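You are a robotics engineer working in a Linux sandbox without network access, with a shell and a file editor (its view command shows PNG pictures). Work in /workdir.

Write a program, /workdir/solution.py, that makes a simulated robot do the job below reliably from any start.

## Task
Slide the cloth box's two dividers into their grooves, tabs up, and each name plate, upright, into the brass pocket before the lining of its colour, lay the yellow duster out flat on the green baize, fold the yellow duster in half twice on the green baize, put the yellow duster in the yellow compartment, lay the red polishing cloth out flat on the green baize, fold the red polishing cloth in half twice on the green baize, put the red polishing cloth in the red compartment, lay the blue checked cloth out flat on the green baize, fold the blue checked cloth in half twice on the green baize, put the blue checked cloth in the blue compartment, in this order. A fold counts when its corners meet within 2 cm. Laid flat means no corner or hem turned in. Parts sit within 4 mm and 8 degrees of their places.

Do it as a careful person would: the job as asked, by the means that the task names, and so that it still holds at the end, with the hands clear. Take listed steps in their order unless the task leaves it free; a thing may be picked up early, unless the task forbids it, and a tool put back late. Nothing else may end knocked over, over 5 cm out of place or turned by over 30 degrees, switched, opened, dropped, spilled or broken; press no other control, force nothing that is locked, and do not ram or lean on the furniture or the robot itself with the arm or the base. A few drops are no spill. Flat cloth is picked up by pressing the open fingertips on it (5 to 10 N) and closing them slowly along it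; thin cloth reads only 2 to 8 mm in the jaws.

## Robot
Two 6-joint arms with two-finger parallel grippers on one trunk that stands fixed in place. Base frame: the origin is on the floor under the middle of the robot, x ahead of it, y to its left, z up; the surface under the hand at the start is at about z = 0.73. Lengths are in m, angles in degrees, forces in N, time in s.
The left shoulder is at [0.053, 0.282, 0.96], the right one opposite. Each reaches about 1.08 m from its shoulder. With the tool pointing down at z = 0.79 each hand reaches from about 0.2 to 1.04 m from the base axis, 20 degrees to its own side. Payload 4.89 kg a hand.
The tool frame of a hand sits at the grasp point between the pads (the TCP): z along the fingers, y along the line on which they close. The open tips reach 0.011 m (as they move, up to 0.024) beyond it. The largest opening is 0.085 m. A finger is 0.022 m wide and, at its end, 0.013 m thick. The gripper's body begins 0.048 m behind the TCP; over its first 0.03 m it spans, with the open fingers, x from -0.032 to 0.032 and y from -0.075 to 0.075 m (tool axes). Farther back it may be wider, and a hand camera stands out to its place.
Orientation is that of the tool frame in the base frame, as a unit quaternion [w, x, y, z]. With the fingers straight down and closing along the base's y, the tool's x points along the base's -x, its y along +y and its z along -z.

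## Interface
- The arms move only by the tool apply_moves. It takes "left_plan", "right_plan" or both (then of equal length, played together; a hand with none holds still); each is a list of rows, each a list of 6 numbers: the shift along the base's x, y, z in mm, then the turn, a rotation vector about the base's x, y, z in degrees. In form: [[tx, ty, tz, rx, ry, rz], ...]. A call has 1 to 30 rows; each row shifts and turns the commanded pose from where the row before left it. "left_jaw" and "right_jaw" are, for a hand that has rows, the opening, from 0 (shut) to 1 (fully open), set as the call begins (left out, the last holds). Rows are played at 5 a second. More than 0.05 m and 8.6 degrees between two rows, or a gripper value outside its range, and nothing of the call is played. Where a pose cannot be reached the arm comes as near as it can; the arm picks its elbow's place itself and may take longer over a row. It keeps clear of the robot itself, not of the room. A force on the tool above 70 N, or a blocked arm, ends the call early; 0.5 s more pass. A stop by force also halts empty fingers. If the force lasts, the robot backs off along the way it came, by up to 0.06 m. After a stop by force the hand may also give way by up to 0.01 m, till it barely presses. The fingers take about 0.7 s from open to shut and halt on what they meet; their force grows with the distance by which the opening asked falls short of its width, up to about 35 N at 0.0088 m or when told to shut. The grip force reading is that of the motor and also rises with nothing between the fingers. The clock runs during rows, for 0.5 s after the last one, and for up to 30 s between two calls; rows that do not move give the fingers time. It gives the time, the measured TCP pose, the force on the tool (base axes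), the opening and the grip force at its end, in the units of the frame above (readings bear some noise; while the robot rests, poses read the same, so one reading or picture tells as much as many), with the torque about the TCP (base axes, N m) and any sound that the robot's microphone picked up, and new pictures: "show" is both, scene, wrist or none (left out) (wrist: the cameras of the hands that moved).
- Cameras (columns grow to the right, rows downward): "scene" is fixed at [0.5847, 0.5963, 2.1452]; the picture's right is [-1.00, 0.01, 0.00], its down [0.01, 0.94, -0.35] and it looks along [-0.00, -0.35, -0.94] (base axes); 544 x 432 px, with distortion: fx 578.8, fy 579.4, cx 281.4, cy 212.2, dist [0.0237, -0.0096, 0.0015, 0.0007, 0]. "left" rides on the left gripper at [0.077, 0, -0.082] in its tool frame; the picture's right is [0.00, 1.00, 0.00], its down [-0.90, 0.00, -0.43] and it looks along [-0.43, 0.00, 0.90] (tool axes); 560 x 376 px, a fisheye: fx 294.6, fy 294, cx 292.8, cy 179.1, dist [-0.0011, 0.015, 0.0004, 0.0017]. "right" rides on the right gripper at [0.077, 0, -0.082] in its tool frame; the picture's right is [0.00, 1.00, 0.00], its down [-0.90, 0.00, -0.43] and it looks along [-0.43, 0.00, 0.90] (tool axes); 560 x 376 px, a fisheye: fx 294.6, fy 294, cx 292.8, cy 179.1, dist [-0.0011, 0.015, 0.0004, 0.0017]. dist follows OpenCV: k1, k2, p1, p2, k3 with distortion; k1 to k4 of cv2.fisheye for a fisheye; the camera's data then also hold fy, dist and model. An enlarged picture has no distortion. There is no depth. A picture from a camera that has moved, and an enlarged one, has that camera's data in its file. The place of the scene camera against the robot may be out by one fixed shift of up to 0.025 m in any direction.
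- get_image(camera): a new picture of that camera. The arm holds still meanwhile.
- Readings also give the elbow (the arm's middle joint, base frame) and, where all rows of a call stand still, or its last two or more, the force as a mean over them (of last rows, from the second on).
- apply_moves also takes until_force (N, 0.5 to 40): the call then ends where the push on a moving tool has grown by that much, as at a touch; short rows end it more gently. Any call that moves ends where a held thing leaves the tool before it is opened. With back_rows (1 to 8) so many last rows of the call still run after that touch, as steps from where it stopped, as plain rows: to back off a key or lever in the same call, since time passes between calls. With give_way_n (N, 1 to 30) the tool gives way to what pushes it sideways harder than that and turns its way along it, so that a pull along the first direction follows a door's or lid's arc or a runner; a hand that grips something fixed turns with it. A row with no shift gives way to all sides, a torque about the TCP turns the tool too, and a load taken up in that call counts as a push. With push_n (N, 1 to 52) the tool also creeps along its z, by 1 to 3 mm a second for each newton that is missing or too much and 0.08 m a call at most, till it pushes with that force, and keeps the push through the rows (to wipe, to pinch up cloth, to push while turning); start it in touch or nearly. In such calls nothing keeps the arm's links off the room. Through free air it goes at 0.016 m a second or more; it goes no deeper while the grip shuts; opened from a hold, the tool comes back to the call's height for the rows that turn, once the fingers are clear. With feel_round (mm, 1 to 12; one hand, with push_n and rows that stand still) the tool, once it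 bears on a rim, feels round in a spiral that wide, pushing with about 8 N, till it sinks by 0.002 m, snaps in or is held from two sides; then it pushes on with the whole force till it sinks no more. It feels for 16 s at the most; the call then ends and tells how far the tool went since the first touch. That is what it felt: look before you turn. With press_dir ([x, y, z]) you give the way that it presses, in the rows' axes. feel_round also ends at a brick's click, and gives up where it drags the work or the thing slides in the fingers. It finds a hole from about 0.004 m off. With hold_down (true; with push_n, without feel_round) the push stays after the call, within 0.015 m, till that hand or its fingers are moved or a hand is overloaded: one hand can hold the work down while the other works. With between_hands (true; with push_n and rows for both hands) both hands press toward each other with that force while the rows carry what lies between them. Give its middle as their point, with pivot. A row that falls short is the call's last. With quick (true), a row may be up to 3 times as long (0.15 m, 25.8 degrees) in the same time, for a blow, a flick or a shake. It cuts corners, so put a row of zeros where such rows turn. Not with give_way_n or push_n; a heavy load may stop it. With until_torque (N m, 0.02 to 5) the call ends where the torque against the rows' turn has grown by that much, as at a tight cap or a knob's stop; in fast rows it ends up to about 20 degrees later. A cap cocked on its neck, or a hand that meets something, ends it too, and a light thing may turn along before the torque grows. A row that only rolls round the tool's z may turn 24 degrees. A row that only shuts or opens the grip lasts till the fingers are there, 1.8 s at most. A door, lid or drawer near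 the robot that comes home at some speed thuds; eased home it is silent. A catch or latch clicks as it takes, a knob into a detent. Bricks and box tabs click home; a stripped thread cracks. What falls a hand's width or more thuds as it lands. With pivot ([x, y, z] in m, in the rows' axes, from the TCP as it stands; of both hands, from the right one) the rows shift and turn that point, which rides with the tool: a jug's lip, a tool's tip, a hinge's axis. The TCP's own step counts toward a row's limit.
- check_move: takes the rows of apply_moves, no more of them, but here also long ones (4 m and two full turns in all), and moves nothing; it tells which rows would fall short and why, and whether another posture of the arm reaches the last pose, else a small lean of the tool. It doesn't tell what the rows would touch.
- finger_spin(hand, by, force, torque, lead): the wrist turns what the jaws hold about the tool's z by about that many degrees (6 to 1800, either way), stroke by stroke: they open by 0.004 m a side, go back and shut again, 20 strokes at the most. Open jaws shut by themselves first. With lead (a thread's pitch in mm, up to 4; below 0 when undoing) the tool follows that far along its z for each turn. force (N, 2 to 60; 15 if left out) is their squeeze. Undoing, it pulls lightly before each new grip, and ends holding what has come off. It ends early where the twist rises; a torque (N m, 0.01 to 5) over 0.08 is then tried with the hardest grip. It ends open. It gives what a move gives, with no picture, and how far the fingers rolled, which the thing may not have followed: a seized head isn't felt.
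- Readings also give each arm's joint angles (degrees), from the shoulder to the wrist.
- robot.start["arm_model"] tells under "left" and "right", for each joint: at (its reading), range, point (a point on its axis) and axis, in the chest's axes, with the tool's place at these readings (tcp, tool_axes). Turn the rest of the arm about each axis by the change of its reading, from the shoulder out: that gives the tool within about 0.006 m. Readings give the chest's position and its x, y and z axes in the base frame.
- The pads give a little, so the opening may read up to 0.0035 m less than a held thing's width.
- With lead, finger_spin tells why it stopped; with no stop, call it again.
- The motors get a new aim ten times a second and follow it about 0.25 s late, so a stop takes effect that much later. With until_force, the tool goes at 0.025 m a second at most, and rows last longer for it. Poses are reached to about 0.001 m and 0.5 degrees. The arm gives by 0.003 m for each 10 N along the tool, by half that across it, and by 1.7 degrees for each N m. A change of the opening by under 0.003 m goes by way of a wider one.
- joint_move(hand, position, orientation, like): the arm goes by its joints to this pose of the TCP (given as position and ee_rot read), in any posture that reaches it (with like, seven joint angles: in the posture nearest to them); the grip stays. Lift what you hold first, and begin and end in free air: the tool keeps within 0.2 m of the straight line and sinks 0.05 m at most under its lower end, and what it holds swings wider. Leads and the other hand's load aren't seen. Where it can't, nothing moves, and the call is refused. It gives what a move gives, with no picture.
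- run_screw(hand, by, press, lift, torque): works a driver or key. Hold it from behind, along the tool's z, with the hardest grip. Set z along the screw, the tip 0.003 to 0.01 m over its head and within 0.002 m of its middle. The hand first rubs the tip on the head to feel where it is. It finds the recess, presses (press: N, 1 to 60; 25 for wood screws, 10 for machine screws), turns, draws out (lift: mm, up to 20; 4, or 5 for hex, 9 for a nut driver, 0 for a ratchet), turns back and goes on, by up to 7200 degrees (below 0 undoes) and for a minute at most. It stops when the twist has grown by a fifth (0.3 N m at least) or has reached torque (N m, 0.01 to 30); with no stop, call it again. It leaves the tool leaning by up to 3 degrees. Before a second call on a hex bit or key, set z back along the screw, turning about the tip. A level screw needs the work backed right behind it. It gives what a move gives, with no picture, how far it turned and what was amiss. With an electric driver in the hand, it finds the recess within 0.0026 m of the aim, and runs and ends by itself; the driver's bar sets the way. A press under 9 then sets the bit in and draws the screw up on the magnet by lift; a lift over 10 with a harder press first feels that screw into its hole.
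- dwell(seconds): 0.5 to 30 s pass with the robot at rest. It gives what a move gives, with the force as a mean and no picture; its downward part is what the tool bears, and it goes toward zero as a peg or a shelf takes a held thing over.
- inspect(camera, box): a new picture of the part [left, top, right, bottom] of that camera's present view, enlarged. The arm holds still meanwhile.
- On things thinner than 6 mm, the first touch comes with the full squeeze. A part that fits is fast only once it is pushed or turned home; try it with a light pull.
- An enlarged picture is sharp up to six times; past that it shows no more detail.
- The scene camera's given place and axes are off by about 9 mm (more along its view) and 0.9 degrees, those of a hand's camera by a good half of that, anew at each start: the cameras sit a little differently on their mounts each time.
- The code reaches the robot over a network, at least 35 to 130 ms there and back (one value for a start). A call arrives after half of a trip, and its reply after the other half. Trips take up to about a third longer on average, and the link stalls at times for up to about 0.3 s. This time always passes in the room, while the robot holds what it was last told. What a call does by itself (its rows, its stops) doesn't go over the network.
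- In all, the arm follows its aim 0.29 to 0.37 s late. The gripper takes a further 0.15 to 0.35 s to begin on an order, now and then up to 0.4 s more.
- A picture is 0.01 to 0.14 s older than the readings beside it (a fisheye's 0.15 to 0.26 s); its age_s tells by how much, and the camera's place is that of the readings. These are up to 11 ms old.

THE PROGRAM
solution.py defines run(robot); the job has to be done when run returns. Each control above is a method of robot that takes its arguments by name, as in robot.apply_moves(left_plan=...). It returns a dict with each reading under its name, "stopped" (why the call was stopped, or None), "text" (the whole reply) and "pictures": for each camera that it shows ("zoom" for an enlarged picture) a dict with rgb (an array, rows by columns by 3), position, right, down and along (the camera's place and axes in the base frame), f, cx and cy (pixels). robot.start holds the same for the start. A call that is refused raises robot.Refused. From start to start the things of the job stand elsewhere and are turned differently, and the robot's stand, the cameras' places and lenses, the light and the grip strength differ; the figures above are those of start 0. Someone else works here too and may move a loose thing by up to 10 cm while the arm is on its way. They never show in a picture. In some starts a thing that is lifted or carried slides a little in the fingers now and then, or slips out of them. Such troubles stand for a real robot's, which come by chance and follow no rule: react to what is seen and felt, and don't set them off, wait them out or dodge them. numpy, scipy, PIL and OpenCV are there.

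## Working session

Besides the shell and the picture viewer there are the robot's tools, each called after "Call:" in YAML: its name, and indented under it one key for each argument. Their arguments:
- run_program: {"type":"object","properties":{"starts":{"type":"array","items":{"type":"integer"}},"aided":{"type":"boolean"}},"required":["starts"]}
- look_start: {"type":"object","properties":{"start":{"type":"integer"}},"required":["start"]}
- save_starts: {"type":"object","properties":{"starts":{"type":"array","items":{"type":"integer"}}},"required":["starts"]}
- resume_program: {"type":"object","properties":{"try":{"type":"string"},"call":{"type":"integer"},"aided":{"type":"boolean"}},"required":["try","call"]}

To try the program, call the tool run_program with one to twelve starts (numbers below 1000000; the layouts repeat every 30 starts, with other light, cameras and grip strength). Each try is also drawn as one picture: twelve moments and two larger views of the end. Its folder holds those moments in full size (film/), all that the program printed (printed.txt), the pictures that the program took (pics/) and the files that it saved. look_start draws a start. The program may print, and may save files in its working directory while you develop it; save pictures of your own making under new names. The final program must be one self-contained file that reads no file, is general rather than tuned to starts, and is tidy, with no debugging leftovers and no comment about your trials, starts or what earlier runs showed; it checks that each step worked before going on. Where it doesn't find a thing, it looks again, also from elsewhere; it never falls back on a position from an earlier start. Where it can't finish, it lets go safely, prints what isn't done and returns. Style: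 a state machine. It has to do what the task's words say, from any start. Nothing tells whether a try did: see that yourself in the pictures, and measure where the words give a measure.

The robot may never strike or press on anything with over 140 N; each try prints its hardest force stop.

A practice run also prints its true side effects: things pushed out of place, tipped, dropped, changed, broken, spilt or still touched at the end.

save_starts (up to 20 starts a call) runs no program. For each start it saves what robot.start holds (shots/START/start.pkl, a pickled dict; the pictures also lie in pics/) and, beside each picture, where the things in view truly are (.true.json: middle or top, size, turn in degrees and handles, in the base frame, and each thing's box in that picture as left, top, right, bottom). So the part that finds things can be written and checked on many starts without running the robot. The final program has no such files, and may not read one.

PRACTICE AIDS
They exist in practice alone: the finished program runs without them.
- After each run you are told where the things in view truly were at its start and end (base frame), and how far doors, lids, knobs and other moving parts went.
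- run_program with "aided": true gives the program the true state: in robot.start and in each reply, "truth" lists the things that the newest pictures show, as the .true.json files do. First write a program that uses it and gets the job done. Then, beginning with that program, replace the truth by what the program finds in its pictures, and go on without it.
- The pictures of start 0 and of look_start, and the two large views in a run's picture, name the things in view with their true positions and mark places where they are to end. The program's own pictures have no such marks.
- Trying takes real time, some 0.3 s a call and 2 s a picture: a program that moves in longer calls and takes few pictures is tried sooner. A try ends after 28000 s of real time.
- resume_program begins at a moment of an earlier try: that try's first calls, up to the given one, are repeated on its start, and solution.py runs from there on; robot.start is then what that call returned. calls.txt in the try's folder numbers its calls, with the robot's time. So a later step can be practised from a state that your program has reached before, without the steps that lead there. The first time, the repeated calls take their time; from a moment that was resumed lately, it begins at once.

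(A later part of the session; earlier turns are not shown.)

```bash
cd /workdir; cat dev/dbg.py dev/fl.py dev/fake.py dev/lay.py; grep -n "def carry" -A45 exp/cl.py
```

```text
import os, pickle, sys, time, re
import numpy as np, cv2
np.set_printoptions(precision=4, suppress=True, linewidth=220)
_S = {"log": None, "n": 0, "t0": time.time(), "t": 0, "v": 0, "im": 0, "off": False}
def dbg(*a):
    if _S["off"]:
        if _S["off"] == "print": print(*a)
        return
    if _S["log"] is None: _S["log"] = open("log.txt", "a")
    print(f"[c{_S['n']} t{_S['t']:.0f} r{time.time()-_S['t0']:.0f}]", *a, file=_S["log"], flush=True)
def dbg_call(body, plans, jaws, options):
    r = body.readings; _S["n"] += 1; _S["t"] = r["t"]
    extra = [l[:170] for l in r["text"].split("\n") if not l.startswith(("left_", "right_", "t:", "chest", "left joints", "right joints", "stops so far"))]
    o = ""
    for k, p in plans.items():
        h = k[:-5]
        o += f" {h[0].upper()}{len(p)} {np.array(r[h+'_position'])} F{r.get(h+'_mean force', r[h+'_contact_force'])} T{r[h+'_wrist_torque']} w{r[h+'_opening']*1000:.1f}"
    for h, g in (_S.pop("goal", None) or {}).items():
        o += f" err{h[0]}{np.round((np.array(r[h+'_position']) - g) * 1000, 1)}"
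    dbg("  mv", o, options or "", extra or "")
def dbg_view(camera, picture, mount, grip=None):
    _S["n"] += 1; _S["v"] += 1
    os.makedirs("views", exist_ok=True)
    p = dict(picture); p["rgb"] = cv2.imencode(".png", p["rgb"])[1]
    pickle.dump((camera, p, mount, grip and (grip[0].p, grip[0].r, grip[1])), open(f"views/{_S['n']:04d}.pkl", "wb"))
    dbg("  look", camera)
def load_view(f):
    camera, p, mount, *g = pickle.load(open(f, "rb")); p["rgb"] = cv2.imdecode(p["rgb"], 1)
    load_view.grip = g[0] if g else None
    return camera, p, mount
def dbg_image(name, rgb):
    if _S["off"]:
        _S["last"] = rgb; return
    os.makedirs("dbg", exist_ok=True); _S["im"] += 1
    cv2.imwrite(f"dbg/{_S['n']:04d}_{_S['im']:03d}_{name}.jpg", np.ascontiguousarray(np.clip(rgb, 0, 255).astype(np.uint8)[..., ::-1]), [cv2.IMWRITE_JPEG_QUALITY, 92])
def start_number():
    m = re.search(r"start(\d+)", os.getcwd()); return int(m.group(1)) if m else -1
def dbg_save(name, obj):
    pickle.dump(obj, open(name, "wb"))

def get_view(L, f):
    c, p, m = load_view(f); g = load_view.grip
    return L.View(c, p, m, g and (L.Pose(g[0], g[1]), g[2]))
def dbg_outline(name, outline, marks=(), text=""):
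    im = np.ascontiguousarray(outline.picture).astype(np.uint8); P = outline.plan
    px = lambda p: tuple(int(round(v)) for v in P.pixel(p))
    for c in getattr(outline, "corners", []):
        for u, L in c.legs: cv2.line(im, px(c.tip), px(c.tip + u * L), (255, 255, 255), 1)
    for m in marks: cv2.circle(im, px(m), 7, (255, 0, 255), 2)
    im = np.ascontiguousarray(im[::-1, ::-1])
    cv2.putText(im, f"{text} {outline.area:.4f}", (4, im.shape[0] - 6), 0, 0.6, (0, 0, 0), 3)
    cv2.putText(im, f"{text} {outline.area:.4f}", (4, im.shape[0] - 6), 0, 0.6, (255, 255, 255), 1)
    dbg_image(name, im)
def dbg_goal(body, paths):
    _S["goal"] = {h: p[-1].p for h, p in paths.items()}
def spy(name, hand="left"):
    if _S.get("spy"): _S["spy"](name, hand)
"""fl.py run starts... : flatten sequences, one row per cloth"""
import sys,glob,cv2,re,numpy as np
rows=[]
for s in sys.argv[3:]:
    last=None
    for f in sorted(glob.glob(f'/workdir/runs/{sys.argv[1]}_start{s}/dbg/*.jpg')):
        m=re.search(r'_(yellow|red|blue)\.jpg',f)
        if not m: continue
        if m.group(1)!=last or len(rows[-1])==9: rows.append([]); last=m.group(1)
        im=cv2.resize(cv2.imread(f),(212,170),interpolation=cv2.INTER_AREA); cv2.putText(im,f"{s} {f.split('/')[-1][:4]}",(2,12),0,0.45,(255,255,255),1); rows[-1].append(im)
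rows=[r for r in rows if len(r)>=int(sys.argv[2])]
cv2.imwrite('/workdir/v/a.png',np.vstack([np.hstack(r+[r[0]*0]*(9-len(r))) for r in rows]))
"""a kinematic stand-in for dry runs: perfect arms, flat painted world"""
import sys; sys.path.insert(0,'/workdir/dev')
import lib as L; from lib import *; from dbg import _S; _S['off']=True
import pickle; from lay import truth
RGB={'yellow':(200,160,40),'red':(170,50,55),'blue':(50,90,170),'green':(45,95,65)}
class Fake:
    class Refused(Exception): pass
    def __init__(s,n):
        s.start=pickle.load(open(f'/workdir/shots/{n}/start.pkl','rb')); s.r=dict(s.start); s.T=truth(n); s.polys=[]; s.t=0; s.calls=0
        s.P={h:Pose(s.r[h+'_position'],pointing()) for h in HANDS}; s.w={h:0.085 for h in HANDS}
        s.cam={h:s.P[h].inverse()*View(h,s.start['pictures'][h]).given for h in HANDS}; s.trace=[]
    def apply_moves(s,**k):
        stopped=None
        for h in HANDS:
            rows=k.get(h+'_plan',[]); assert len(rows)<=30
            if 'until_force' in k and rows: rows=rows[:2]; stopped='touch'
            for r in rows:
                lim=3 if k.get('quick') else 1; assert np.linalg.norm(r[:3])<=50*lim+1e-6 and np.linalg.norm(r[3:])<=8.6*lim+1e-6,r
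                s.P[h]=Pose(s.P[h].p+np.array(r[:3])/1000,turn(r[3:])@s.P[h].r)
            if h+'_jaw' in k: assert rows; s.w[h]=max(k[h+'_jaw']*0.085,0.003)
            x,y,z,w=Rotation.from_matrix(s.P[h].r).as_quat()
            s.r.update({h+'_position':s.P[h].p.tolist(),h+'_ee_rot':[w,x,y,z],h+'_opening':s.w[h],h+'_contact_force':[0,0,7 if 'push_n' in k else 0]})
        s.t+=0.7+0.2*max(len(k.get(h+'_plan',[])) for h in HANDS); s.calls+=1; s.r.update(stopped=stopped,t=s.t,text=''); s.trace.append(dict(s.P)); return dict(s.r)
    def check_move(s,**k): return {'text':'every row is in reach'}
    def get_image(s,camera):
        p=dict(s.start['pictures'][camera]); c=s.P[camera]*s.cam[camera]
        p.update(position=c.p,right=c.r[:,0],down=c.r[:,1],along=c.r[:,2]); v=View(camera,p); im=np.full((376,560,3),190,np.uint8)
        b=np.array(s.T['green baize']['top'][:2])
        for col,poly in [('green',rectangle(*BAIZE_HALF,0,b))]+s.polys:
            pts=np.vstack([np.linspace(at(a,0.732),at(b,0.732),30) for a,b in sides(poly)]); cv2.fillPoly(im,[np.round(v.project(pts)*16).astype(np.int32)],RGB[col],cv2.LINE_AA,4)
        p['rgb']=im; return {'pictures':{camera:p}}
def make(n):
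    R=Fake(n); body=Body(R); table=Table(body); T=R.T; table.middle=np.array(T['green baize']['top'][:2]); table.level=0.73; table.near=table.middle[0]-0.1675; body.wall=table.near+0.53
    c=np.array(T['yellow compartment']['top']); box=Pose.flat(c[0],c[1],table.level,T['cloth box']['yaw'])
    B=lambda P,x,y,hx,hy,h:(P*Pose([x,y,0]),np.array([hx,hy,h]))
    body.obstacles['box']=[B(box,0,0,0.269,0.0955,0.05)]+[B(box,x,-0.1,0.0435,0.0095,0.026) for x in (-0.176,0,0.176)]+[B(box,x,-0.0965,0.035,0.008,0.07) for x in (-0.176,0,0.176)]
    return body,table,T
import json,glob,numpy as np,pickle
def truth(n):
    T={}
    for f in glob.glob(f'/workdir/shots/{n}/**/*.true.json',recursive=True):
        d=json.load(open(f)); d=d if isinstance(d,list) else d.get('things',d)
        for t in d:
            k=t['name']; p=t.get('middle',t.get('top',t.get('centre')))
            if k=='divider':
                T.setdefault(k,[])
                if not any(np.allclose(p,q['centre']) for q in T[k]): T[k].append(t)
            else: T[k]=t
    return T
if __name__=='__main__':
    for n in range(30):
        T=truth(n); b=np.array(T['green baize']['top'])
        def f(k):
            if k not in T: return ' '*20
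            t=T[k]; p=np.array(t.get('middle',t.get('top',t.get('centre'))))-b
            return f"({p[0]:+.3f},{p[1]:+.3f},{t.get('yaw',0):+4.0f})"
        print(n,b[:2],f('cloth box'),f('slotted block'),f('plate block'),f('yellow duster'),f('red polishing cloth'),f('blue checked cloth'))
94:def carry(cloth,box,edge,inward,bite,land):
95-    body,table=cloth.body,cloth.table; w=bite+0.012; point=edge+inward*(bite-w/2)
96-    comp=box*Pose([{'yellow':0,'red':-0.176,'blue':0.176}[cloth.colour],0,0]); way=comp.r[:2,1]; g=comp.p[:2]
97-    marks=[(-0.075,0.22),(-0.075,0.125),(-0.035,0.098),(0.015,0.045),(0.036,0.016)]
98-    best=None
99-    for h in HANDS:
100-        for off in (90,-90):
101-            try:
102-                r=turn(at(-across(inward),0)*4)@body.stance(h,at(point,table.level+0.02),heading(inward)+off).r
103-                yaw=heading(-way)+off
104-                r2=body.stance(h,at(g+way*0.06,table.level+0.04),yaw).r
105-                path=[tips_at(at(g+way*a,table.level+z),r2,0) for a,z in marks]
106-                path=[p if body.reaches(h,p) else body.stance(h,p.p,yaw) for p in path]
107-            except Trouble: continue
108-            cost=3*np.linalg.norm(swing_and_twist(r)[0])+np.linalg.norm(swing_and_twist(r2)[0])+abs(body.arms[h].yaw(path[0])-body.arms[h].yaw(Pose(at(point,0.75),r)))/20+abs(wrap(yaw-body.outward(h,g)))/30
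109-            if best is None or cost<best[0]: best=(cost,h,r,path)
110-    _,h,r,path=best; dbg('carry',h,swing_and_twist(path[-1].r))
111-    table.send({OTHER[h]:None}); table.send({h:tips_at(at(point,table.level+0.1),r,w)},jaws={h:w})
112-    body.travel({h:[tips_at(at(point,table.level+z),r,w) for z in (0.025,0.001)]},step=0.025); body.press([h]); body.sweep({h:-inward},w,0)
113-    point=edge+inward*bite
114-    body.travel({h:[tips_at(at(point+inward*a,table.level+z),r,0) for a,z in ((0.02,0.05),(0.07,0.13),(0.08,0.22))]},step=0.03); dbg('carry grip',body.opening(h))
115-    try: dbg_image('pk_hang',cv2.resize(zoom_at(body,OTHER[h],body.pose(h).p-0.09*UP,0.11).rgb,(420,300),interpolation=cv2.INTER_AREA))
116-    except Exception as e: dbg('nozoom',e)
117-    body.travel({h:path[:1]},step=0.035,rest=1); body.travel({h:path[1:]},step=0.02)
118-    body.stay([h],1,jaw=0.018); body.shift({h:at(way*0.012,0.025)},step=0.012); body.shift({h:0.08*UP})
119-    table.send({h:body.viewpoint(h,comp.p,0.24,0,18)},jaws={h:WIDEST},rest=2)
120-    v=body.look(h); dbg('carried',truth_of(cloth.colour)); plan_image(v,table,'box',(),(0.11,0.11),comp.p)
121-def middle_of(o,u):
122-    mid=o.quadrilateral().mean(0); on=o.points[np.abs((o.points-mid)@across(u))<0.012]; d=(on-mid)@u
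123-    return mid+u*np.median(d[d>0]),mid+u*np.median(d[d<0])
```

```bash
cd /workdir; for s in 0 1 2 3 4 5 6 7 8 9 19 26; do echo "== $s"; grep -E "FLAT|FAILED|trouble" runs/022*_start$s/log.txt | cut -c1-170; done
```

```text
== 0
[c64 t103 r249] FLAT after 3 ['leg', 'leg', 'hem']
[c205 t321 r809] FLAT after 5 ['leg', 'span', 'span', 'hem', 'hem']
== 1
[c119 t193 r462] FLAT after 5 ['hem', 'hem', 'hem', 'hem', 'hem']
[c241 t383 r996] FLAT after 4 ['leg', 'span', 'leg', 'hem']
== 2
[c51 t84 r245] trouble the cloth was not caught by both hands
[c112 t182 r546] trouble the cloth was not caught by both hands
[c153 t242 r678] FLAT after 10 ['hem', 'span', 'leg', 'span', 'leg', 'span', 'span', 'hem', 'side', 'side']
[c248 t381 r1098] FLAT after 2 ['leg', 'hem']
== 3
[c37 t63 r152] trouble the cloth was not caught by both hands
[c85 t134 r313] FLAT after 4 ['span', 'hem', 'side', 'hem']
[c247 t399 r1163] FLAT after 7 ['leg', 'span', 'heap', 'span', 'span', 'heap', 'hem']
== 4
[c161 t267 r654] FLAT after 8 ['span', 'leg', 'hem', 'hem', 'hem', 'hem', 'hem', 'side']
[c327 t530 r1353] FLAT after 7 ['leg', 'span', 'heap', 'span', 'leg', 'hem', 'hem']
== 5
[c132 t208 r586] FLAT after 6 ['span', 'hem', 'hem', 'hem', 'hem', 'hem']
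[c225 t339 r1050] trouble the cloth was not caught by both hands
[c376 t578 r1564] FAILED not flat
== 6
[c52 t84 r199] FLAT after 2 ['leg', 'hem']
[c216 t355 r970] trouble the cloth was not caught by both hands
[c290 t485 r1266] FAILED not flat
== 7
[c219 t382 r951] FAILED not flat
[c457 t798 r1701] FAILED not flat
== 8
[c76 t118 r366] FLAT after 4 ['span', 'span', 'leg', 'hem']
[c207 t306 r956] FLAT after 4 ['span', 'leg', 'hem', 'hem']
[c343 t502 r1502] FLAT after 5 ['leg', 'span', 'span', 'span', 'hem']
== 9
[c149 t257 r648] FLAT after 9 ['span', 'leg', 'leg', 'span', 'span', 'span', 'leg', 'leg', 'hem']
[c247 t403 r1003] FLAT after 2 ['leg', 'hem']
== 19
[c23 t38 r82] trouble the cloth was not caught by both hands
[c99 t160 r422] FLAT after 6 ['leg', 'span', 'leg', 'span', 'leg', 'hem']
[c259 t403 r1066] FLAT after 6 ['leg', 'span', 'span', 'hem', 'hem', 'hem']
== 26
[c73 t116 r294] FLAT after 3 ['leg', 'side', 'hem']
[c202 t313 r826] FLAT after 4 ['leg', 'span', 'hem', 'hem']
```

```bash
cd /workdir; python3 dev/fl.py 022 1 1 4 5 6; cp v/a.png v/f1.png; python3 dev/fl.py 022 1 7 2 19;  cp v/a.png v/f2.png; for s in 1 4 5 ; do echo "== $s"; grep -E "state|hold |taut" runs/022*_start$s/log.txt | cut -c1-170 | sed 's/\[\[.*//' ; done
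```

```text
== 1
[c20 t32 r57] state red area 0.0287 sides [0.0149 0.3041 0.0454 0.3239] stray 0.1165 [(90, 5), (90, 5), None, (41, 0)] 
[c20 t32 r57] hold hem [ 0.6468 -0.1471  0.     67.728   0.2433  0.    ] False
[c27 t46 r89] taut 0.2432510006058584 0.25110193421631627
[c40 t65 r144] state red area 0.0504 sides [0.1935 0.275  0.1728 0.2687] stray 0.0124 [(93, 1), (84, 2), (91, 2), (89, 2)] 
[c40 t65 r144] hold hem [ 0.5654 -0.0871  0.     86.0519  0.239   0.    ] False
[c47 t79 r174] taut 0.23904802319141635 0.23723713907523136
[c60 t98 r213] state red area 0.074 sides [0.271  0.266  0.2755 0.252 ] stray 0.017 [(91, 2), (89, 5), (87, 2), (121, 3)] 
[c60 t98 r214] hold hem [ 0.6167 -0.2384  0.     -0.1667  0.2435  0.    ] False
[c67 t113 r244] taut 0.2435260955452367 0.24293142848932298
[c80 t132 r291] state red area 0.071 sides [0.246  0.2711 0.258  0.2687] stray 0.0135 [(122, 2), (89, 3), (91, 3), (92, 2)] 
[c80 t132 r291] hold hem [0.6122 0.0148 0.     0.6403 0.2288 0.    ] False
[c87 t146 r323] taut 0.22879393219621572 0.22880026421587188
[c99 t164 r371] state red area 0.0712 sides [0.2716 0.2553 0.2703 0.2602] stray 0.0081 [(93, 3), (83, 4), (90, 0), (91, 3)] 
[c99 t164 r372] hold hem [ 0.4892 -0.1184  0.     95.2483  0.2346  0.    ] False
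[c106 t176 r423] taut 0.2346456241571544 0.23346580309380743
[c119 t193 r462] state red area 0.0742 sides [0.2671 0.269  0.2732 0.266 ] stray 0.0078 [(88, 3), (103, 2), (85, 4), (93, 1)] 
[c183 t280 r679] state red area 0.0181 sides [0.134  0.1261 0.136  0.1271] stray 0.0073 [(92, 0), (117, 2), (87, 4), (91, 2)] 
[c183 t280 r679] hold leg [ 0.6107 -0.191   0.     88.8211  0.096   0.    ] False
[c189 t292 r715] taut 0.09600390619039716 0.08770697300096406
[c195 t303 r748] state red area 0.0237 sides [0.117  0.1144 0.1464 0.1742] stray 0.0544 [(136, 0), (97, 0), (110, 5), (111, 2)] 
[c195 t303 r749] hold span [  0.6479  -0.1078   0.     144.3      0.1774   0.    ] False
[c202 t322 r804] taut 0.17744133419506974 0.26193450709197635
[c208 t331 r827] state red area 0.0319 sides [0.1326 0.2107 0.2445 0.1548] stray 0.0483 [(81, 8), None, (37, 0), (62, 1)] 
[c208 t331 r828] hold leg [ 0.6144 -0.0589  0.     44.2911  0.1738  0.    ] False
[c214 t343 r858] taut 0.17375578168256697 0.1776380988495845
[c220 t351 r886] state red area 0.0634 sides [0.2647 0.1959 0.2608 0.256 ] stray 0.0396 [(90, 4), (47, 0), (101, 4), (75, 5)] 
[c220 t351 r887] hold hem [ 0.4752 -0.1071  0.     93.7749  0.2284  0.    ] False
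[c228 t364 r959] taut 0.22841147780414148 0.24217159389877319
[c241 t383 r996] state red area 0.0724 sides [0.2653 0.2682 0.2601 0.2634] stray 0.0102 [(94, 1), (97, 6), (88, 1), (96, 3)] 
== 4
[c21 t32 r86] state red area 0.0289 sides [0.0108 0.2835 0.0676 0.2971] stray 0.0855 [(101, 2), (101, 2), (115, 3), (87, 2)] 
[c21 t32 r86] hold span [ 0.5026  0.0241  0.     71.0092  0.2654  0.    ] False
[c27 t46 r124] taut 0.26541621065643933 0.3434298776175337
[c33 t55 r153] state red area 0.025 sides [0.0051 0.3511 0.0045 0.35  ] stray 0.1493 [(22, 0), (22, 0), (7, 0), (7, 0)] 
[c33 t55 r154] hold leg [ 0.5452  0.1307  0.     52.0619  0.1818  0.    ] False
[c39 t66 r191] taut 0.18182703290276478 0.18920240368619537
[c45 t75 r225] state red area 0.0418 sides [0.2542 0.2485 0.216  0.1419] stray 0.0402 [(85, 4), (92, 0), (66, 0), (124, 2)] 
[c45 t75 r226] hold hem [  0.4926   0.0134   0.     169.6382   0.2227   0.    ] False
[c51 t89 r253] taut 0.22274439159002618 0.2325633077612597
[c63 t107 r291] state red area 0.0697 sides [0.2695 0.2502 0.269  0.2662] stray 0.0178 [(89, 0), (89, 4), (50, 0), (109, 4)] 
[c63 t107 r292] hold hem [ 0.5246 -0.0389  0.      3.2292  0.2409  0.    ] False
[c69 t120 r318] taut 0.24090697019095797 0.24186939934584178
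[c82 t140 r389] state red area 0.0702 sides [0.2714 0.2621 0.2574 0.2621] stray 0.0109 [(106, 4), (91, 2), (87, 2), (88, 1)] 
[c82 t140 r390] hold hem [ 0.3894  0.1012  0.     88.8527  0.2351  0.    ] False
[c89 t152 r415] taut 0.23510013037014718 0.23354662468005097
[c102 t172 r460] state red area 0.0704 sides [0.2624 0.2522 0.271  0.267 ] stray 0.0109 [(90, 3), (130, 1), (56, 8), (96, 0)] 
[c102 t172 r460] hold hem [ 0.3938  0.0755  0.     89.3001  0.2382  0.    ] False
[c108 t183 r485] taut 0.2382130560703859 0.23346580658743413
[c121 t202 r530] state red area 0.0712 sides [0.2663 0.2551 0.2708 0.2678] stray 0.0137 [(120, 2), (82, 4), (87, 3), (89, 1)] 
[c121 t202 r530] hold hem [  0.54     0.227    0.     172.4373   0.241    0.    ] False
[c128 t216 r557] taut 0.2409648674754192 0.2400999606611292
[c141 t237 r596] state red area 0.0716 sides [0.2641 0.253  0.2727 0.2582] stray 0.0128 [(90, 2), (129, 1), (91, 0), (115, 3)] 
[c141 t237 r596] hold side [ 0.3928  0.0771  0.     92.2197  0.2262  0.    ] False
[c148 t248 r615] taut 0.22619372571772536 0.22599802456555398
[c161 t267 r654] state red area 0.073 sides [0.2652 0.264  0.2682 0.264 ] stray 0.0072 [(73, 3), (90, 3), (88, 7), (90, 1)] 
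[c223 t350 r895] state red area 0.0197 sides [0.1461 0.1233 0.1521 0.113 ] stray 0.0122 [(92, 4), (92, 5), (95, 4), (89, 2)] 
[c223 t350 r896] hold leg [  0.5951   0.1165   0.     179.1841   0.11     0.    ] False
[c229 t364 r939] taut 0.11000352108310547 0.10187408803246263
[c235 t372 r965] state red area 0.0199 sides [0.1232 0.1271 0.136  0.1353] stray 0.0143 [(97, 5), (96, 6), (103, 2), (92, 4)] 
[c235 t372 r965] hold span [  0.5563   0.0968   0.     136.9154   0.1543   0.    ] False
[c242 t386 r1008] taut 0.15431834749348636 0.16777395672181736
[c248 t395 r1064] state red area 0.011 sides [0.0291 0.1779 0.002  0.1852] stray 0.0737 [(114, 4), (101, 2), (49, 0), (49, 0)] 
[c263 t421 r1134] state red area 0.0196 sides [0.0747 0.2227 0.0948 0.2297] stray 0.0268 [(105, 3), (83, 6), (104, 2), (134, 0)] 
[c263 t421 r1135] hold span [ 0.4836  0.0314  0.     95.9946  0.2224  0.    ] False
[c269 t437 r1175] taut 0.22241923292201807 0.24097829334283746
[c275 t445 r1201] state red area 0.0375 sides [0.0785 0.2705 0.115  0.2807] stray 0.0516 [(88, 4), (77, 10), (91, 4), (146, 0)] 
[c275 t445 r1201] hold leg [ 0.5179  0.0769  0.     89.0174  0.1784  0.    ] False
[c281 t457 r1223] taut 0.17836563361523014 0.17883444242312926
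[c287 t465 r1241] state red area 0.065 sides [0.2651 0.2519 0.2091 0.264 ] stray 0.0264 [(84, 3), (88, 2), None, (93, 0)] 
[c287 t465 r1241] hold hem [ 0.377   0.0936  0.     89.7106  0.2364  0.    ] False
[c294 t477 r1264] taut 0.2363694882729779 0.23309702285173423
[c307 t496 r1299] state red area 0.0655 sides [0.2687 0.2562 0.2337 0.258 ] stray 0.0197 [(93, 1), (85, 4), (79, 3), (106, 3)] 
[c307 t496 r1300] hold hem [  0.5236  -0.017    0.     174.8115   0.238    0.    ] False
[c314 t511 r1323] taut 0.23802595034210372 0.24230156789267202
[c327 t530 r1353] state red area 0.0723 sides [0.272  0.2621 0.271  0.2632] stray 0.0092 [(88, 3), (88, 2), (86, 1), (99, 1)] 
== 5
[c21 t33 r112] state blue area 0.0222 sides [0.002  0.2813 0.0472 0.2832] stray 0.0881 [(85, 0), (85, 0), (96, 0), (74, 8)] 
[c21 t33 r112] hold span [  0.4895   0.1433   0.     102.0517   0.2485   0.    ] False
[c28 t46 r160] taut 0.2484861688718684 0.26950005164197494
[c34 t54 r197] state blue area 0.0347 sides [0.2879 0.0427 0.2188 0.2585] stray 0.0306 [(81, 0), (90, 2), None, (92, 3)] 
[c34 t54 r197] hold hem [  0.5218   0.0338   0.     139.4916   0.2256   0.    ] False
[c41 t68 r241] taut 0.2255672180792948 0.22897215179257663
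[c54 t86 r313] state blue area 0.064 sides [0.257  0.2246 0.2684 0.2667] stray 0.0269 [(88, 4), (38, 0), (89, 5), (89, 4)] 
[c54 t86 r316] hold hem [ 0.4088  0.0736  0.     99.0539  0.2407  0.    ] False
[c60 t97 r345] taut 0.24071653351509767 0.21379880375564095
[c73 t116 r389] state blue area 0.0692 sides [0.2734 0.2376 0.2717 0.2717] stray 0.0282 [(91, 1), (88, 2), (81, 4), (94, 2)] 
[c73 t116 r389] hold hem [ 0.3886  0.0866  0.     86.3024  0.2405  0.    ] False
[c80 t127 r413] taut 0.2405401551757089 0.2128419526548894
[c93 t147 r464] state blue area 0.0676 sides [0.2719 0.2283 0.2709 0.2722] stray 0.0296 [(91, 1), (83, 2), (86, 5), (91, 3)] 
[c93 t147 r464] hold hem [ 0.3984  0.0954  0.     92.0357  0.2432  0.    ] False
[c100 t159 r488] taut 0.2432230797812669 0.22400369398911907
[c113 t178 r528] state blue area 0.0721 sides [0.2722 0.2521 0.2692 0.2741] stray 0.0134 [(91, 1), (90, 4), (88, 3), (93, 1)] 
[c113 t178 r529] hold hem [ 0.3848  0.0884  0.     88.1537  0.2431  0.    ] False
[c119 t189 r548] taut 0.24307958127221851 0.2452011371494039
[c132 t208 r586] state blue area 0.0749 sides [0.274  0.2681 0.27   0.272 ] stray 0.0073 [(91, 2), (86, 1), (92, 5), (91, 3)] 
[c196 t292 r872] state blue area 0.0169 sides [0.1241 0.134  0.1035 0.1291] stray 0.022 [(88, 2), (96, 1), (128, 1), (97, 6)] 
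[c196 t292 r873] hold leg [ 0.532   0.1654  0.     88.9413  0.09    0.    ] False
[c202 t302 r916] taut 0.09001639234135715 0.08381266003832437
[c208 t310 r948] state blue area 0.0252 sides [0.1212 0.2613 0.1077 0.1641] stray 0.0486 [(63, 3), (48, 0), (93, 2), (93, 2)] 
[c208 t310 r948] hold span [ 0.5647  0.041   0.     60.5494  0.2258  0.    ] False
[c215 t323 r1012] taut 0.22578570484592536 0.2252942868599409
[c221 t332 r1039] state blue area 0.0379 sides [0.2357 0.2533 0.1623 0.1541] stray 0.0237 [(85, 2), (36, 0), (74, 4), (119, 3)] 
[c221 t332 r1039] hold leg [  0.4677   0.021    0.     154.3709   0.1229   0.    ] False
[c230 t345 r1063] state blue area 0.0383 sides [0.2286 0.2576 0.119  0.1986] stray 0.017 [(96, 1), (38, 0), (77, 3), (98, 0)] 
[c230 t345 r1063] hold span [ 0.5165  0.1297  0.     35.8484  0.2498  0.    ] True
[c237 t362 r1114] taut 0.24980156528286632 0.2883315948078945
[c243 t370 r1138] state blue area 0.0469 sides [0.2321 0.2999 0.1083 0.2591] stray 0.0105 [(88, 1), (57, 7), (115, 2), (102, 1)] 
[c243 t370 r1138] hold hem [ 0.4893  0.1618  0.     61.562   0.2262  0.    ] False
[c249 t380 r1165] taut 0.22618968068202505 0.2019348300580604
[c255 t389 r1186] state blue area 0.0636 sides [0.2413 0.2422 0.27   0.2516] stray 0.0201 [(95, 2), (85, 4), (87, 1), (87, 6)] 
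[c255 t389 r1187] hold hem [ 0.3778  0.0962  0.     93.7295  0.2233  0.    ] False
[c262 t400 r1210] taut 0.22331862663283836 0.20017737443843178
[c268 t409 r1230] state blue area 0.0606 sides [0.2323 0.226  0.2714 0.2684] stray 0.042 [(91, 3), (85, 1), (69, 6), (87, 3)] 
[c268 t409 r1231] hold hem [ 0.3873  0.0824  0.     97.8918  0.243   0.    ] False
[c275 t421 r1257] taut 0.24303989068881313 0.24096484448927397
[c288 t440 r1292] state blue area 0.0713 sides [0.276  0.26   0.271  0.2621] stray 0.0171 [(84, 1), (83, 5), (83, 3), (92, 3)] 
[c288 t440 r1292] hold hem [ 0.3983  0.0859  0.     88.6915  0.2369  0.    ] False
[c294 t449 r1309] taut 0.23692366939862552 0.2099719872988528
[c300 t458 r1325] state blue area 0.0617 sides [0.227  0.2351 0.2509 0.2618] stray 0.0227 [(117, 1), (91, 2), (85, 7), (65, 5)] 
[c300 t458 r1326] hold side [ 0.6153  0.091   0.     91.9497  0.2031  0.    ] False
[c307 t471 r1352] taut 0.2031361307838504 0.22322565908140135
[c320 t491 r1387] state blue area 0.0709 sides [0.257  0.2631 0.255  0.2701] stray 0.0081 [(85, 4), (97, 2), (93, 1), (89, 2)] 
[c320 t491 r1388] hold hem [ 0.3956  0.089   0.     90.9973  0.2416  0.    ] False
[c327 t502 r1415] taut 0.24164015743879363 0.2415386141308696
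[c340 t521 r1447] state blue area 0.0719 sides [0.2721 0.258  0.2711 0.261 ] stray 0.0157 [(84, 4), (83, 7), (85, 3), (98, 3)] 
[c340 t521 r1447] hold hem [ 0.3919  0.0863  0.     88.5151  0.2397  0.    ] False
[c347 t532 r1464] taut 0.23966239806519016 0.212496803879311
[c360 t550 r1504] state blue area 0.067 sides [0.271  0.2274 0.2744 0.2713] stray 0.0346 [(92, 2), (85, 3), (83, 2), (88, 2)] 
[c360 t550 r1505] hold hem [ 0.3772  0.1044  0.     87.5131  0.243   0.    ] False
[c366 t562 r1538] taut 0.2429723280794636 0.24383934957470638
```

View /workdir/v/f1.png

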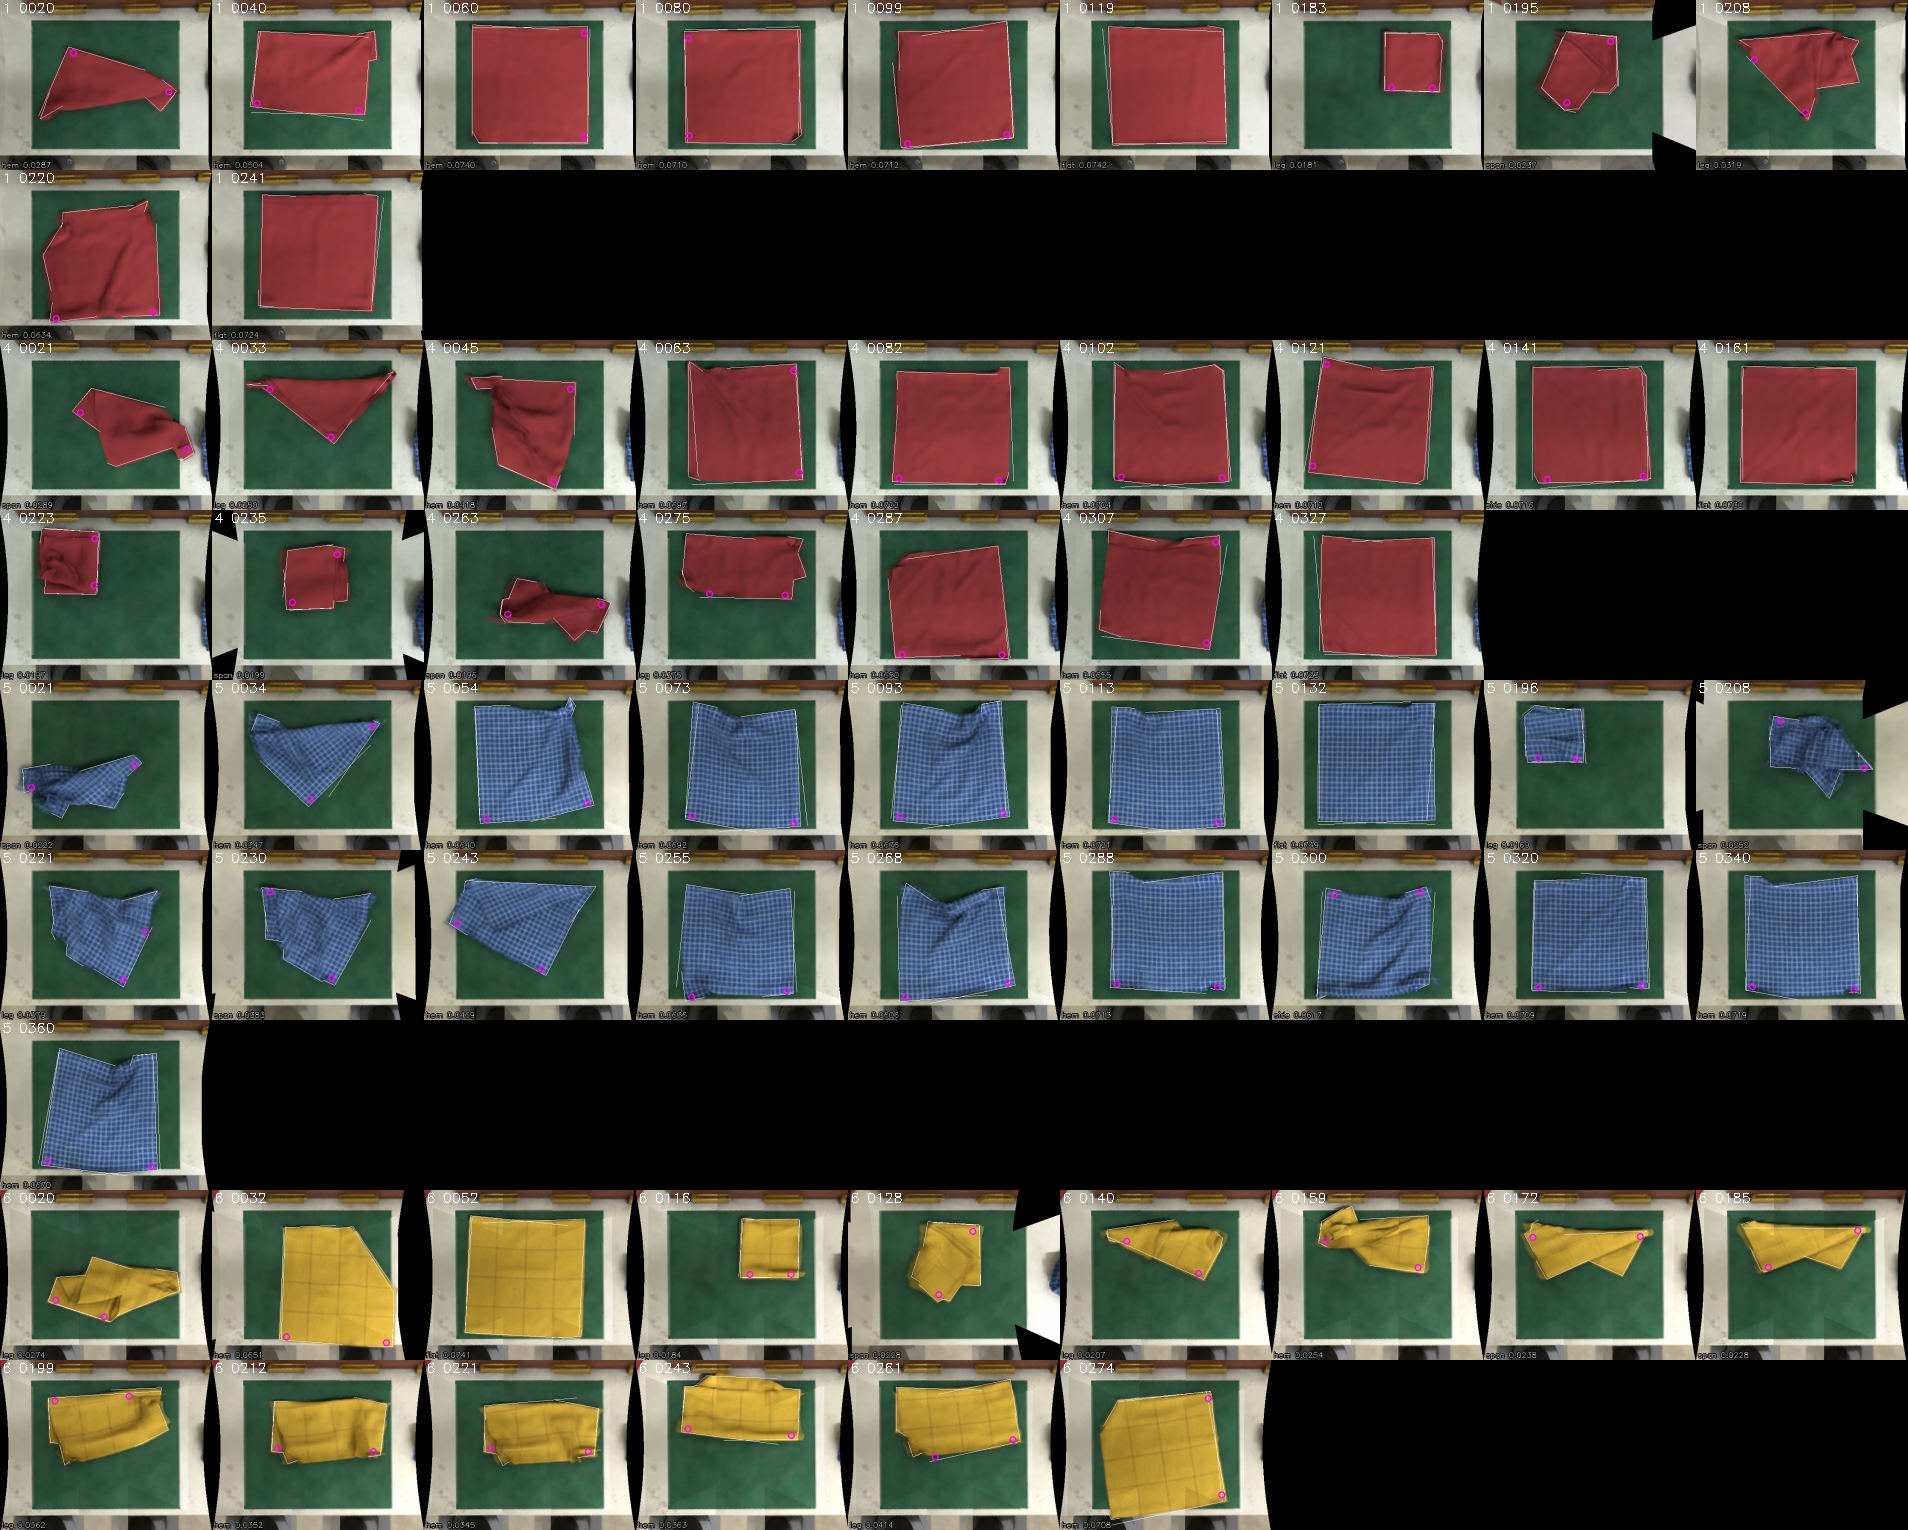

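View /workdir/v/f2.png

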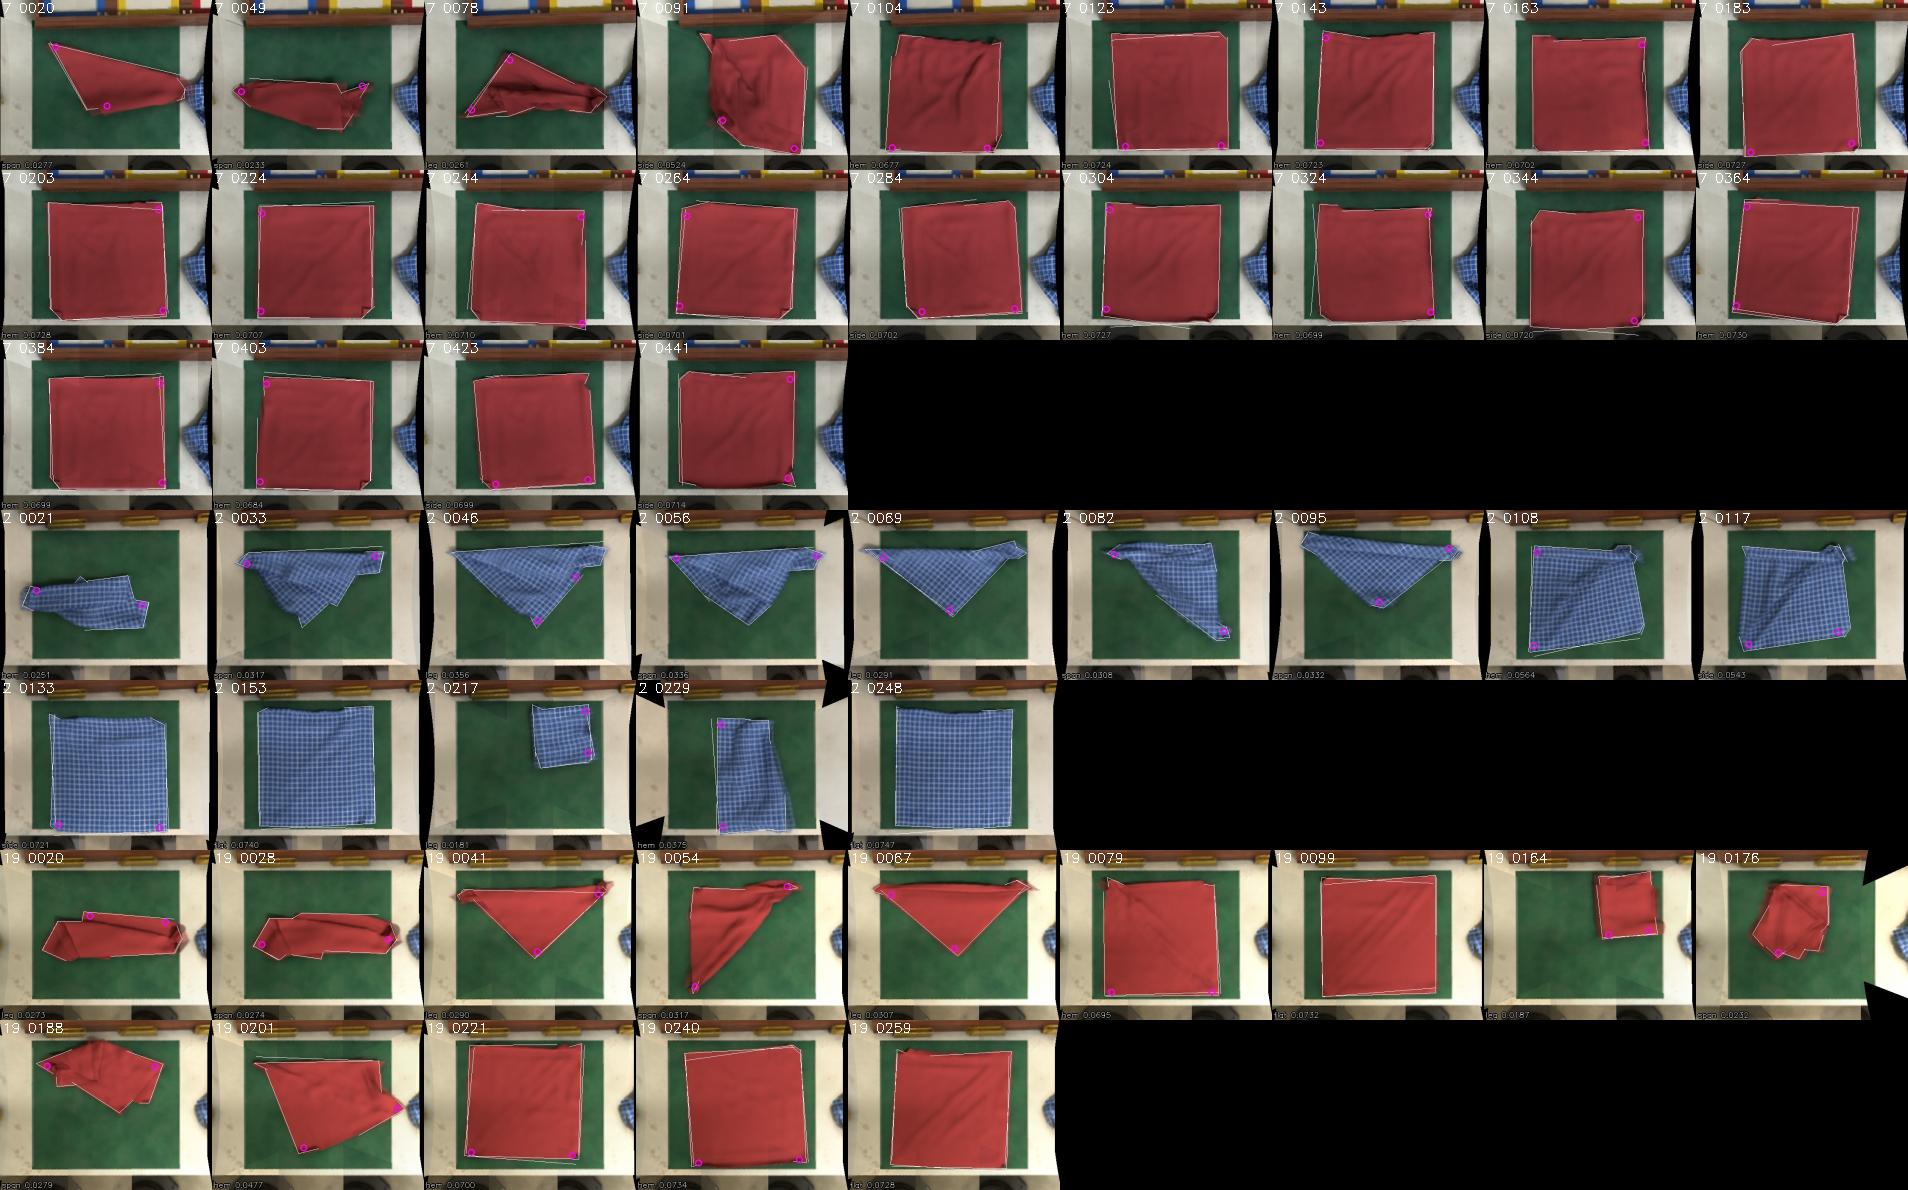

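```bash
cd /workdir; grep -E "mv|hold|taut" runs/022*_start5/log.txt | sed -n '52,66p' | cut -c1-330; echo; awk '/ mv /{n++} {print}' runs/022*_start7/log.txt | python3 -c "
import sys,re
for l in sys.stdin:
    if ' mv ' not in l: continue
    F=[eval(x) for x in re.findall(r'F(\[[^\]]*\])',l)]
    if any(abs(f[0])>3 or abs(f[1])>4 for f in F) and 'push_n' not in l: print(l[:300].rstrip())
" | head -30
```

```text
[c55 t89 r320]   mv  L4 [0.3899 0.1912 0.8435] F[0.5, 0.0, -0.2] T[-0.03, -0.01, 0.0] w44.0 R4 [ 0.4283 -0.0432  0.8426] F[0.1, 0.4, 0.5] T[0.01, 0.02, 0.02] w44.4 errl[ 0.  -1.2  1.5] errr[0.5 2.1 0.6] {'quick': True} 
[c56 t91 r323]   mv  L4 [0.3906 0.1935 0.7528] F[-1.3, 2.0, 7.0] T[0.1, -0.14, 0.07] w44.0 R4 [ 0.426  -0.0461  0.7535] F[-0.7, 0.8, 3.2] T[0.04, -0.1, 0.04] w44.4 errl[0.7 1.1 0.3] errr[-1.8 -0.8  1. ]  
[c57 t93 r330]   mv  L2 [0.3911 0.1928 0.7556] F[2.29, -0.12, 7.7] T[0.0, -0.07, 0.02] w1.8 R2 [ 0.4271 -0.0457  0.7557] F[-0.21, 0.27, 7.02] T[-0.04, 0.12, 0.0] w0.9 {'push_n': 7} 
[c58 t94 r338]   mv  L5 [0.39   0.1828 0.9521] F[-0.7, -0.5, 0.2] T[-0.02, -0.03, 0.01] w1.8 R5 [ 0.4248 -0.0373  0.9522] F[-1.1, 0.9, -0.3] T[0.06, -0.01, -0.04] w2.6 errl[-1.4  0.3 -2.3] errr[-1.4 -1.9 -2.2]  
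[c59 t96 r342]   mv  L2 [0.4064 0.1998 1.0431] F[-0.7, 0.3, 0.2] T[0.02, -0.01, 0.0] w1.8 R2 [ 0.4092 -0.0194  1.0437] F[-1.3, 2.0, -0.3] T[-0.02, -0.15, -0.02] w2.0 errl[-0.9 -0.3 -1.3] errr[ 1.9  1.2 -0.7]  
[c60 t97 r345]   mv  L20 [0.4066 0.1998 1.0438] F[0.6, 0.0, -0.2] T[0.03, 0.01, 0.03] w1.8 R20 [ 0.4098 -0.0197  1.0439] F[-0.9, 0.1, -0.7] T[-0.04, 0.01, 0.03] w2.0 {'until_force': 2} ["stopped in row 2 (right hand): the force on the tool changed by as much as was asked; the commanded pose now lies on the row's line, as far alo
[c60 t97 r345] taut 0.24071653351509767 0.21379880375564095
[c61 t100 r357]   mv  L14 [0.6229 0.1973 0.7637] F[0.4, 0.1, 0.2] T[-0.02, 0.06, -0.01] w1.8 R14 [ 0.621  -0.0175  0.7643] F[-0.4, 0.9, 1.2] T[0.01, 0.03, 0.01] w1.4 errl[-0.4  0.7 -0.7] errr[-2.3 -0.3 -0.1]  
[c62 t102 r361]   mv  L1 [0.6239 0.1969 0.7637] F[0.04, -0.14, 0.08] T[-0.02, -0.03, 0.0] w18.1 R1 [ 0.6211 -0.0168  0.7641] F[0.22, 0.09, 0.45] T[0.03, -0.02, 0.02] w18.1  
[c63 t103 r363]   mv  L4 [0.6528 0.1969 0.7895] F[0.3, 0.1, 0.4] T[0.01, -0.01, -0.01] w18.1 R4 [ 0.652  -0.0176  0.7889] F[-0.4, -0.8, 0.4] T[0.0, 0.0, 0.01] w18.1 errl[-0.5  0.3  0. ] errr[-1.3 -0.4 -0.6]  
[c64 t105 r365]   mv  L2 [0.6091 0.1963 0.7889] F[-0.2, 1.0, 0.0] T[0.0, -0.01, -0.01] w0.1 R2 [ 0.6092 -0.0176  0.7896] F[0.4, 0.2, -0.2] T[0.0, -0.03, -0.02] w0.3 errl[-0.2 -0.3 -0.5] errr[-0.1 -0.4  0.2]  
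[c65 t106 r366]   mv  L3 [0.6093 0.1965 0.7558] F[0.0, -0.5, 0.1] T[0.03, 0.0, 0.01] w0.1 R3 [ 0.6098 -0.0169  0.7556] F[0.8, 0.2, 1.4] T[-0.02, -0.01, 0.0] w0.3 errl[ 0.  -0.1  0.9] errr[0.5 0.3 0.7]  
[c66 t108 r369]   mv  L2 [0.6093 0.1965 0.7554] F[-2.04, 0.95, 7.76] T[0.02, 0.03, -0.01] w0.1 R2 [ 0.6099 -0.0168  0.7554] F[-0.43, -0.49, 5.96] T[-0.07, 0.03, -0.02] w0.3 {'push_n': 7} 
[c67 t109 r373]   mv  L2 [0.615  0.1965 0.7555] F[-2.7, 0.0, 7.7] T[-0.01, 0.03, 0.0] w11.0 R2 [ 0.6156 -0.017   0.7559] F[0.0, 0.3, 7.9] T[-0.02, 0.03, -0.05] w11.4 {'push_n': 7} 
[c68 t111 r377]   mv  L2 [0.6208 0.1968 0.7555] F[-2.1, -0.5, 7.2] T[0.02, 0.02, 0.0] w23.4 R2 [ 0.6213 -0.0169  0.7555] F[-0.9, -0.4, 5.7] T[-0.03, 0.07, 0.0] w23.2 {'push_n': 7} 
```

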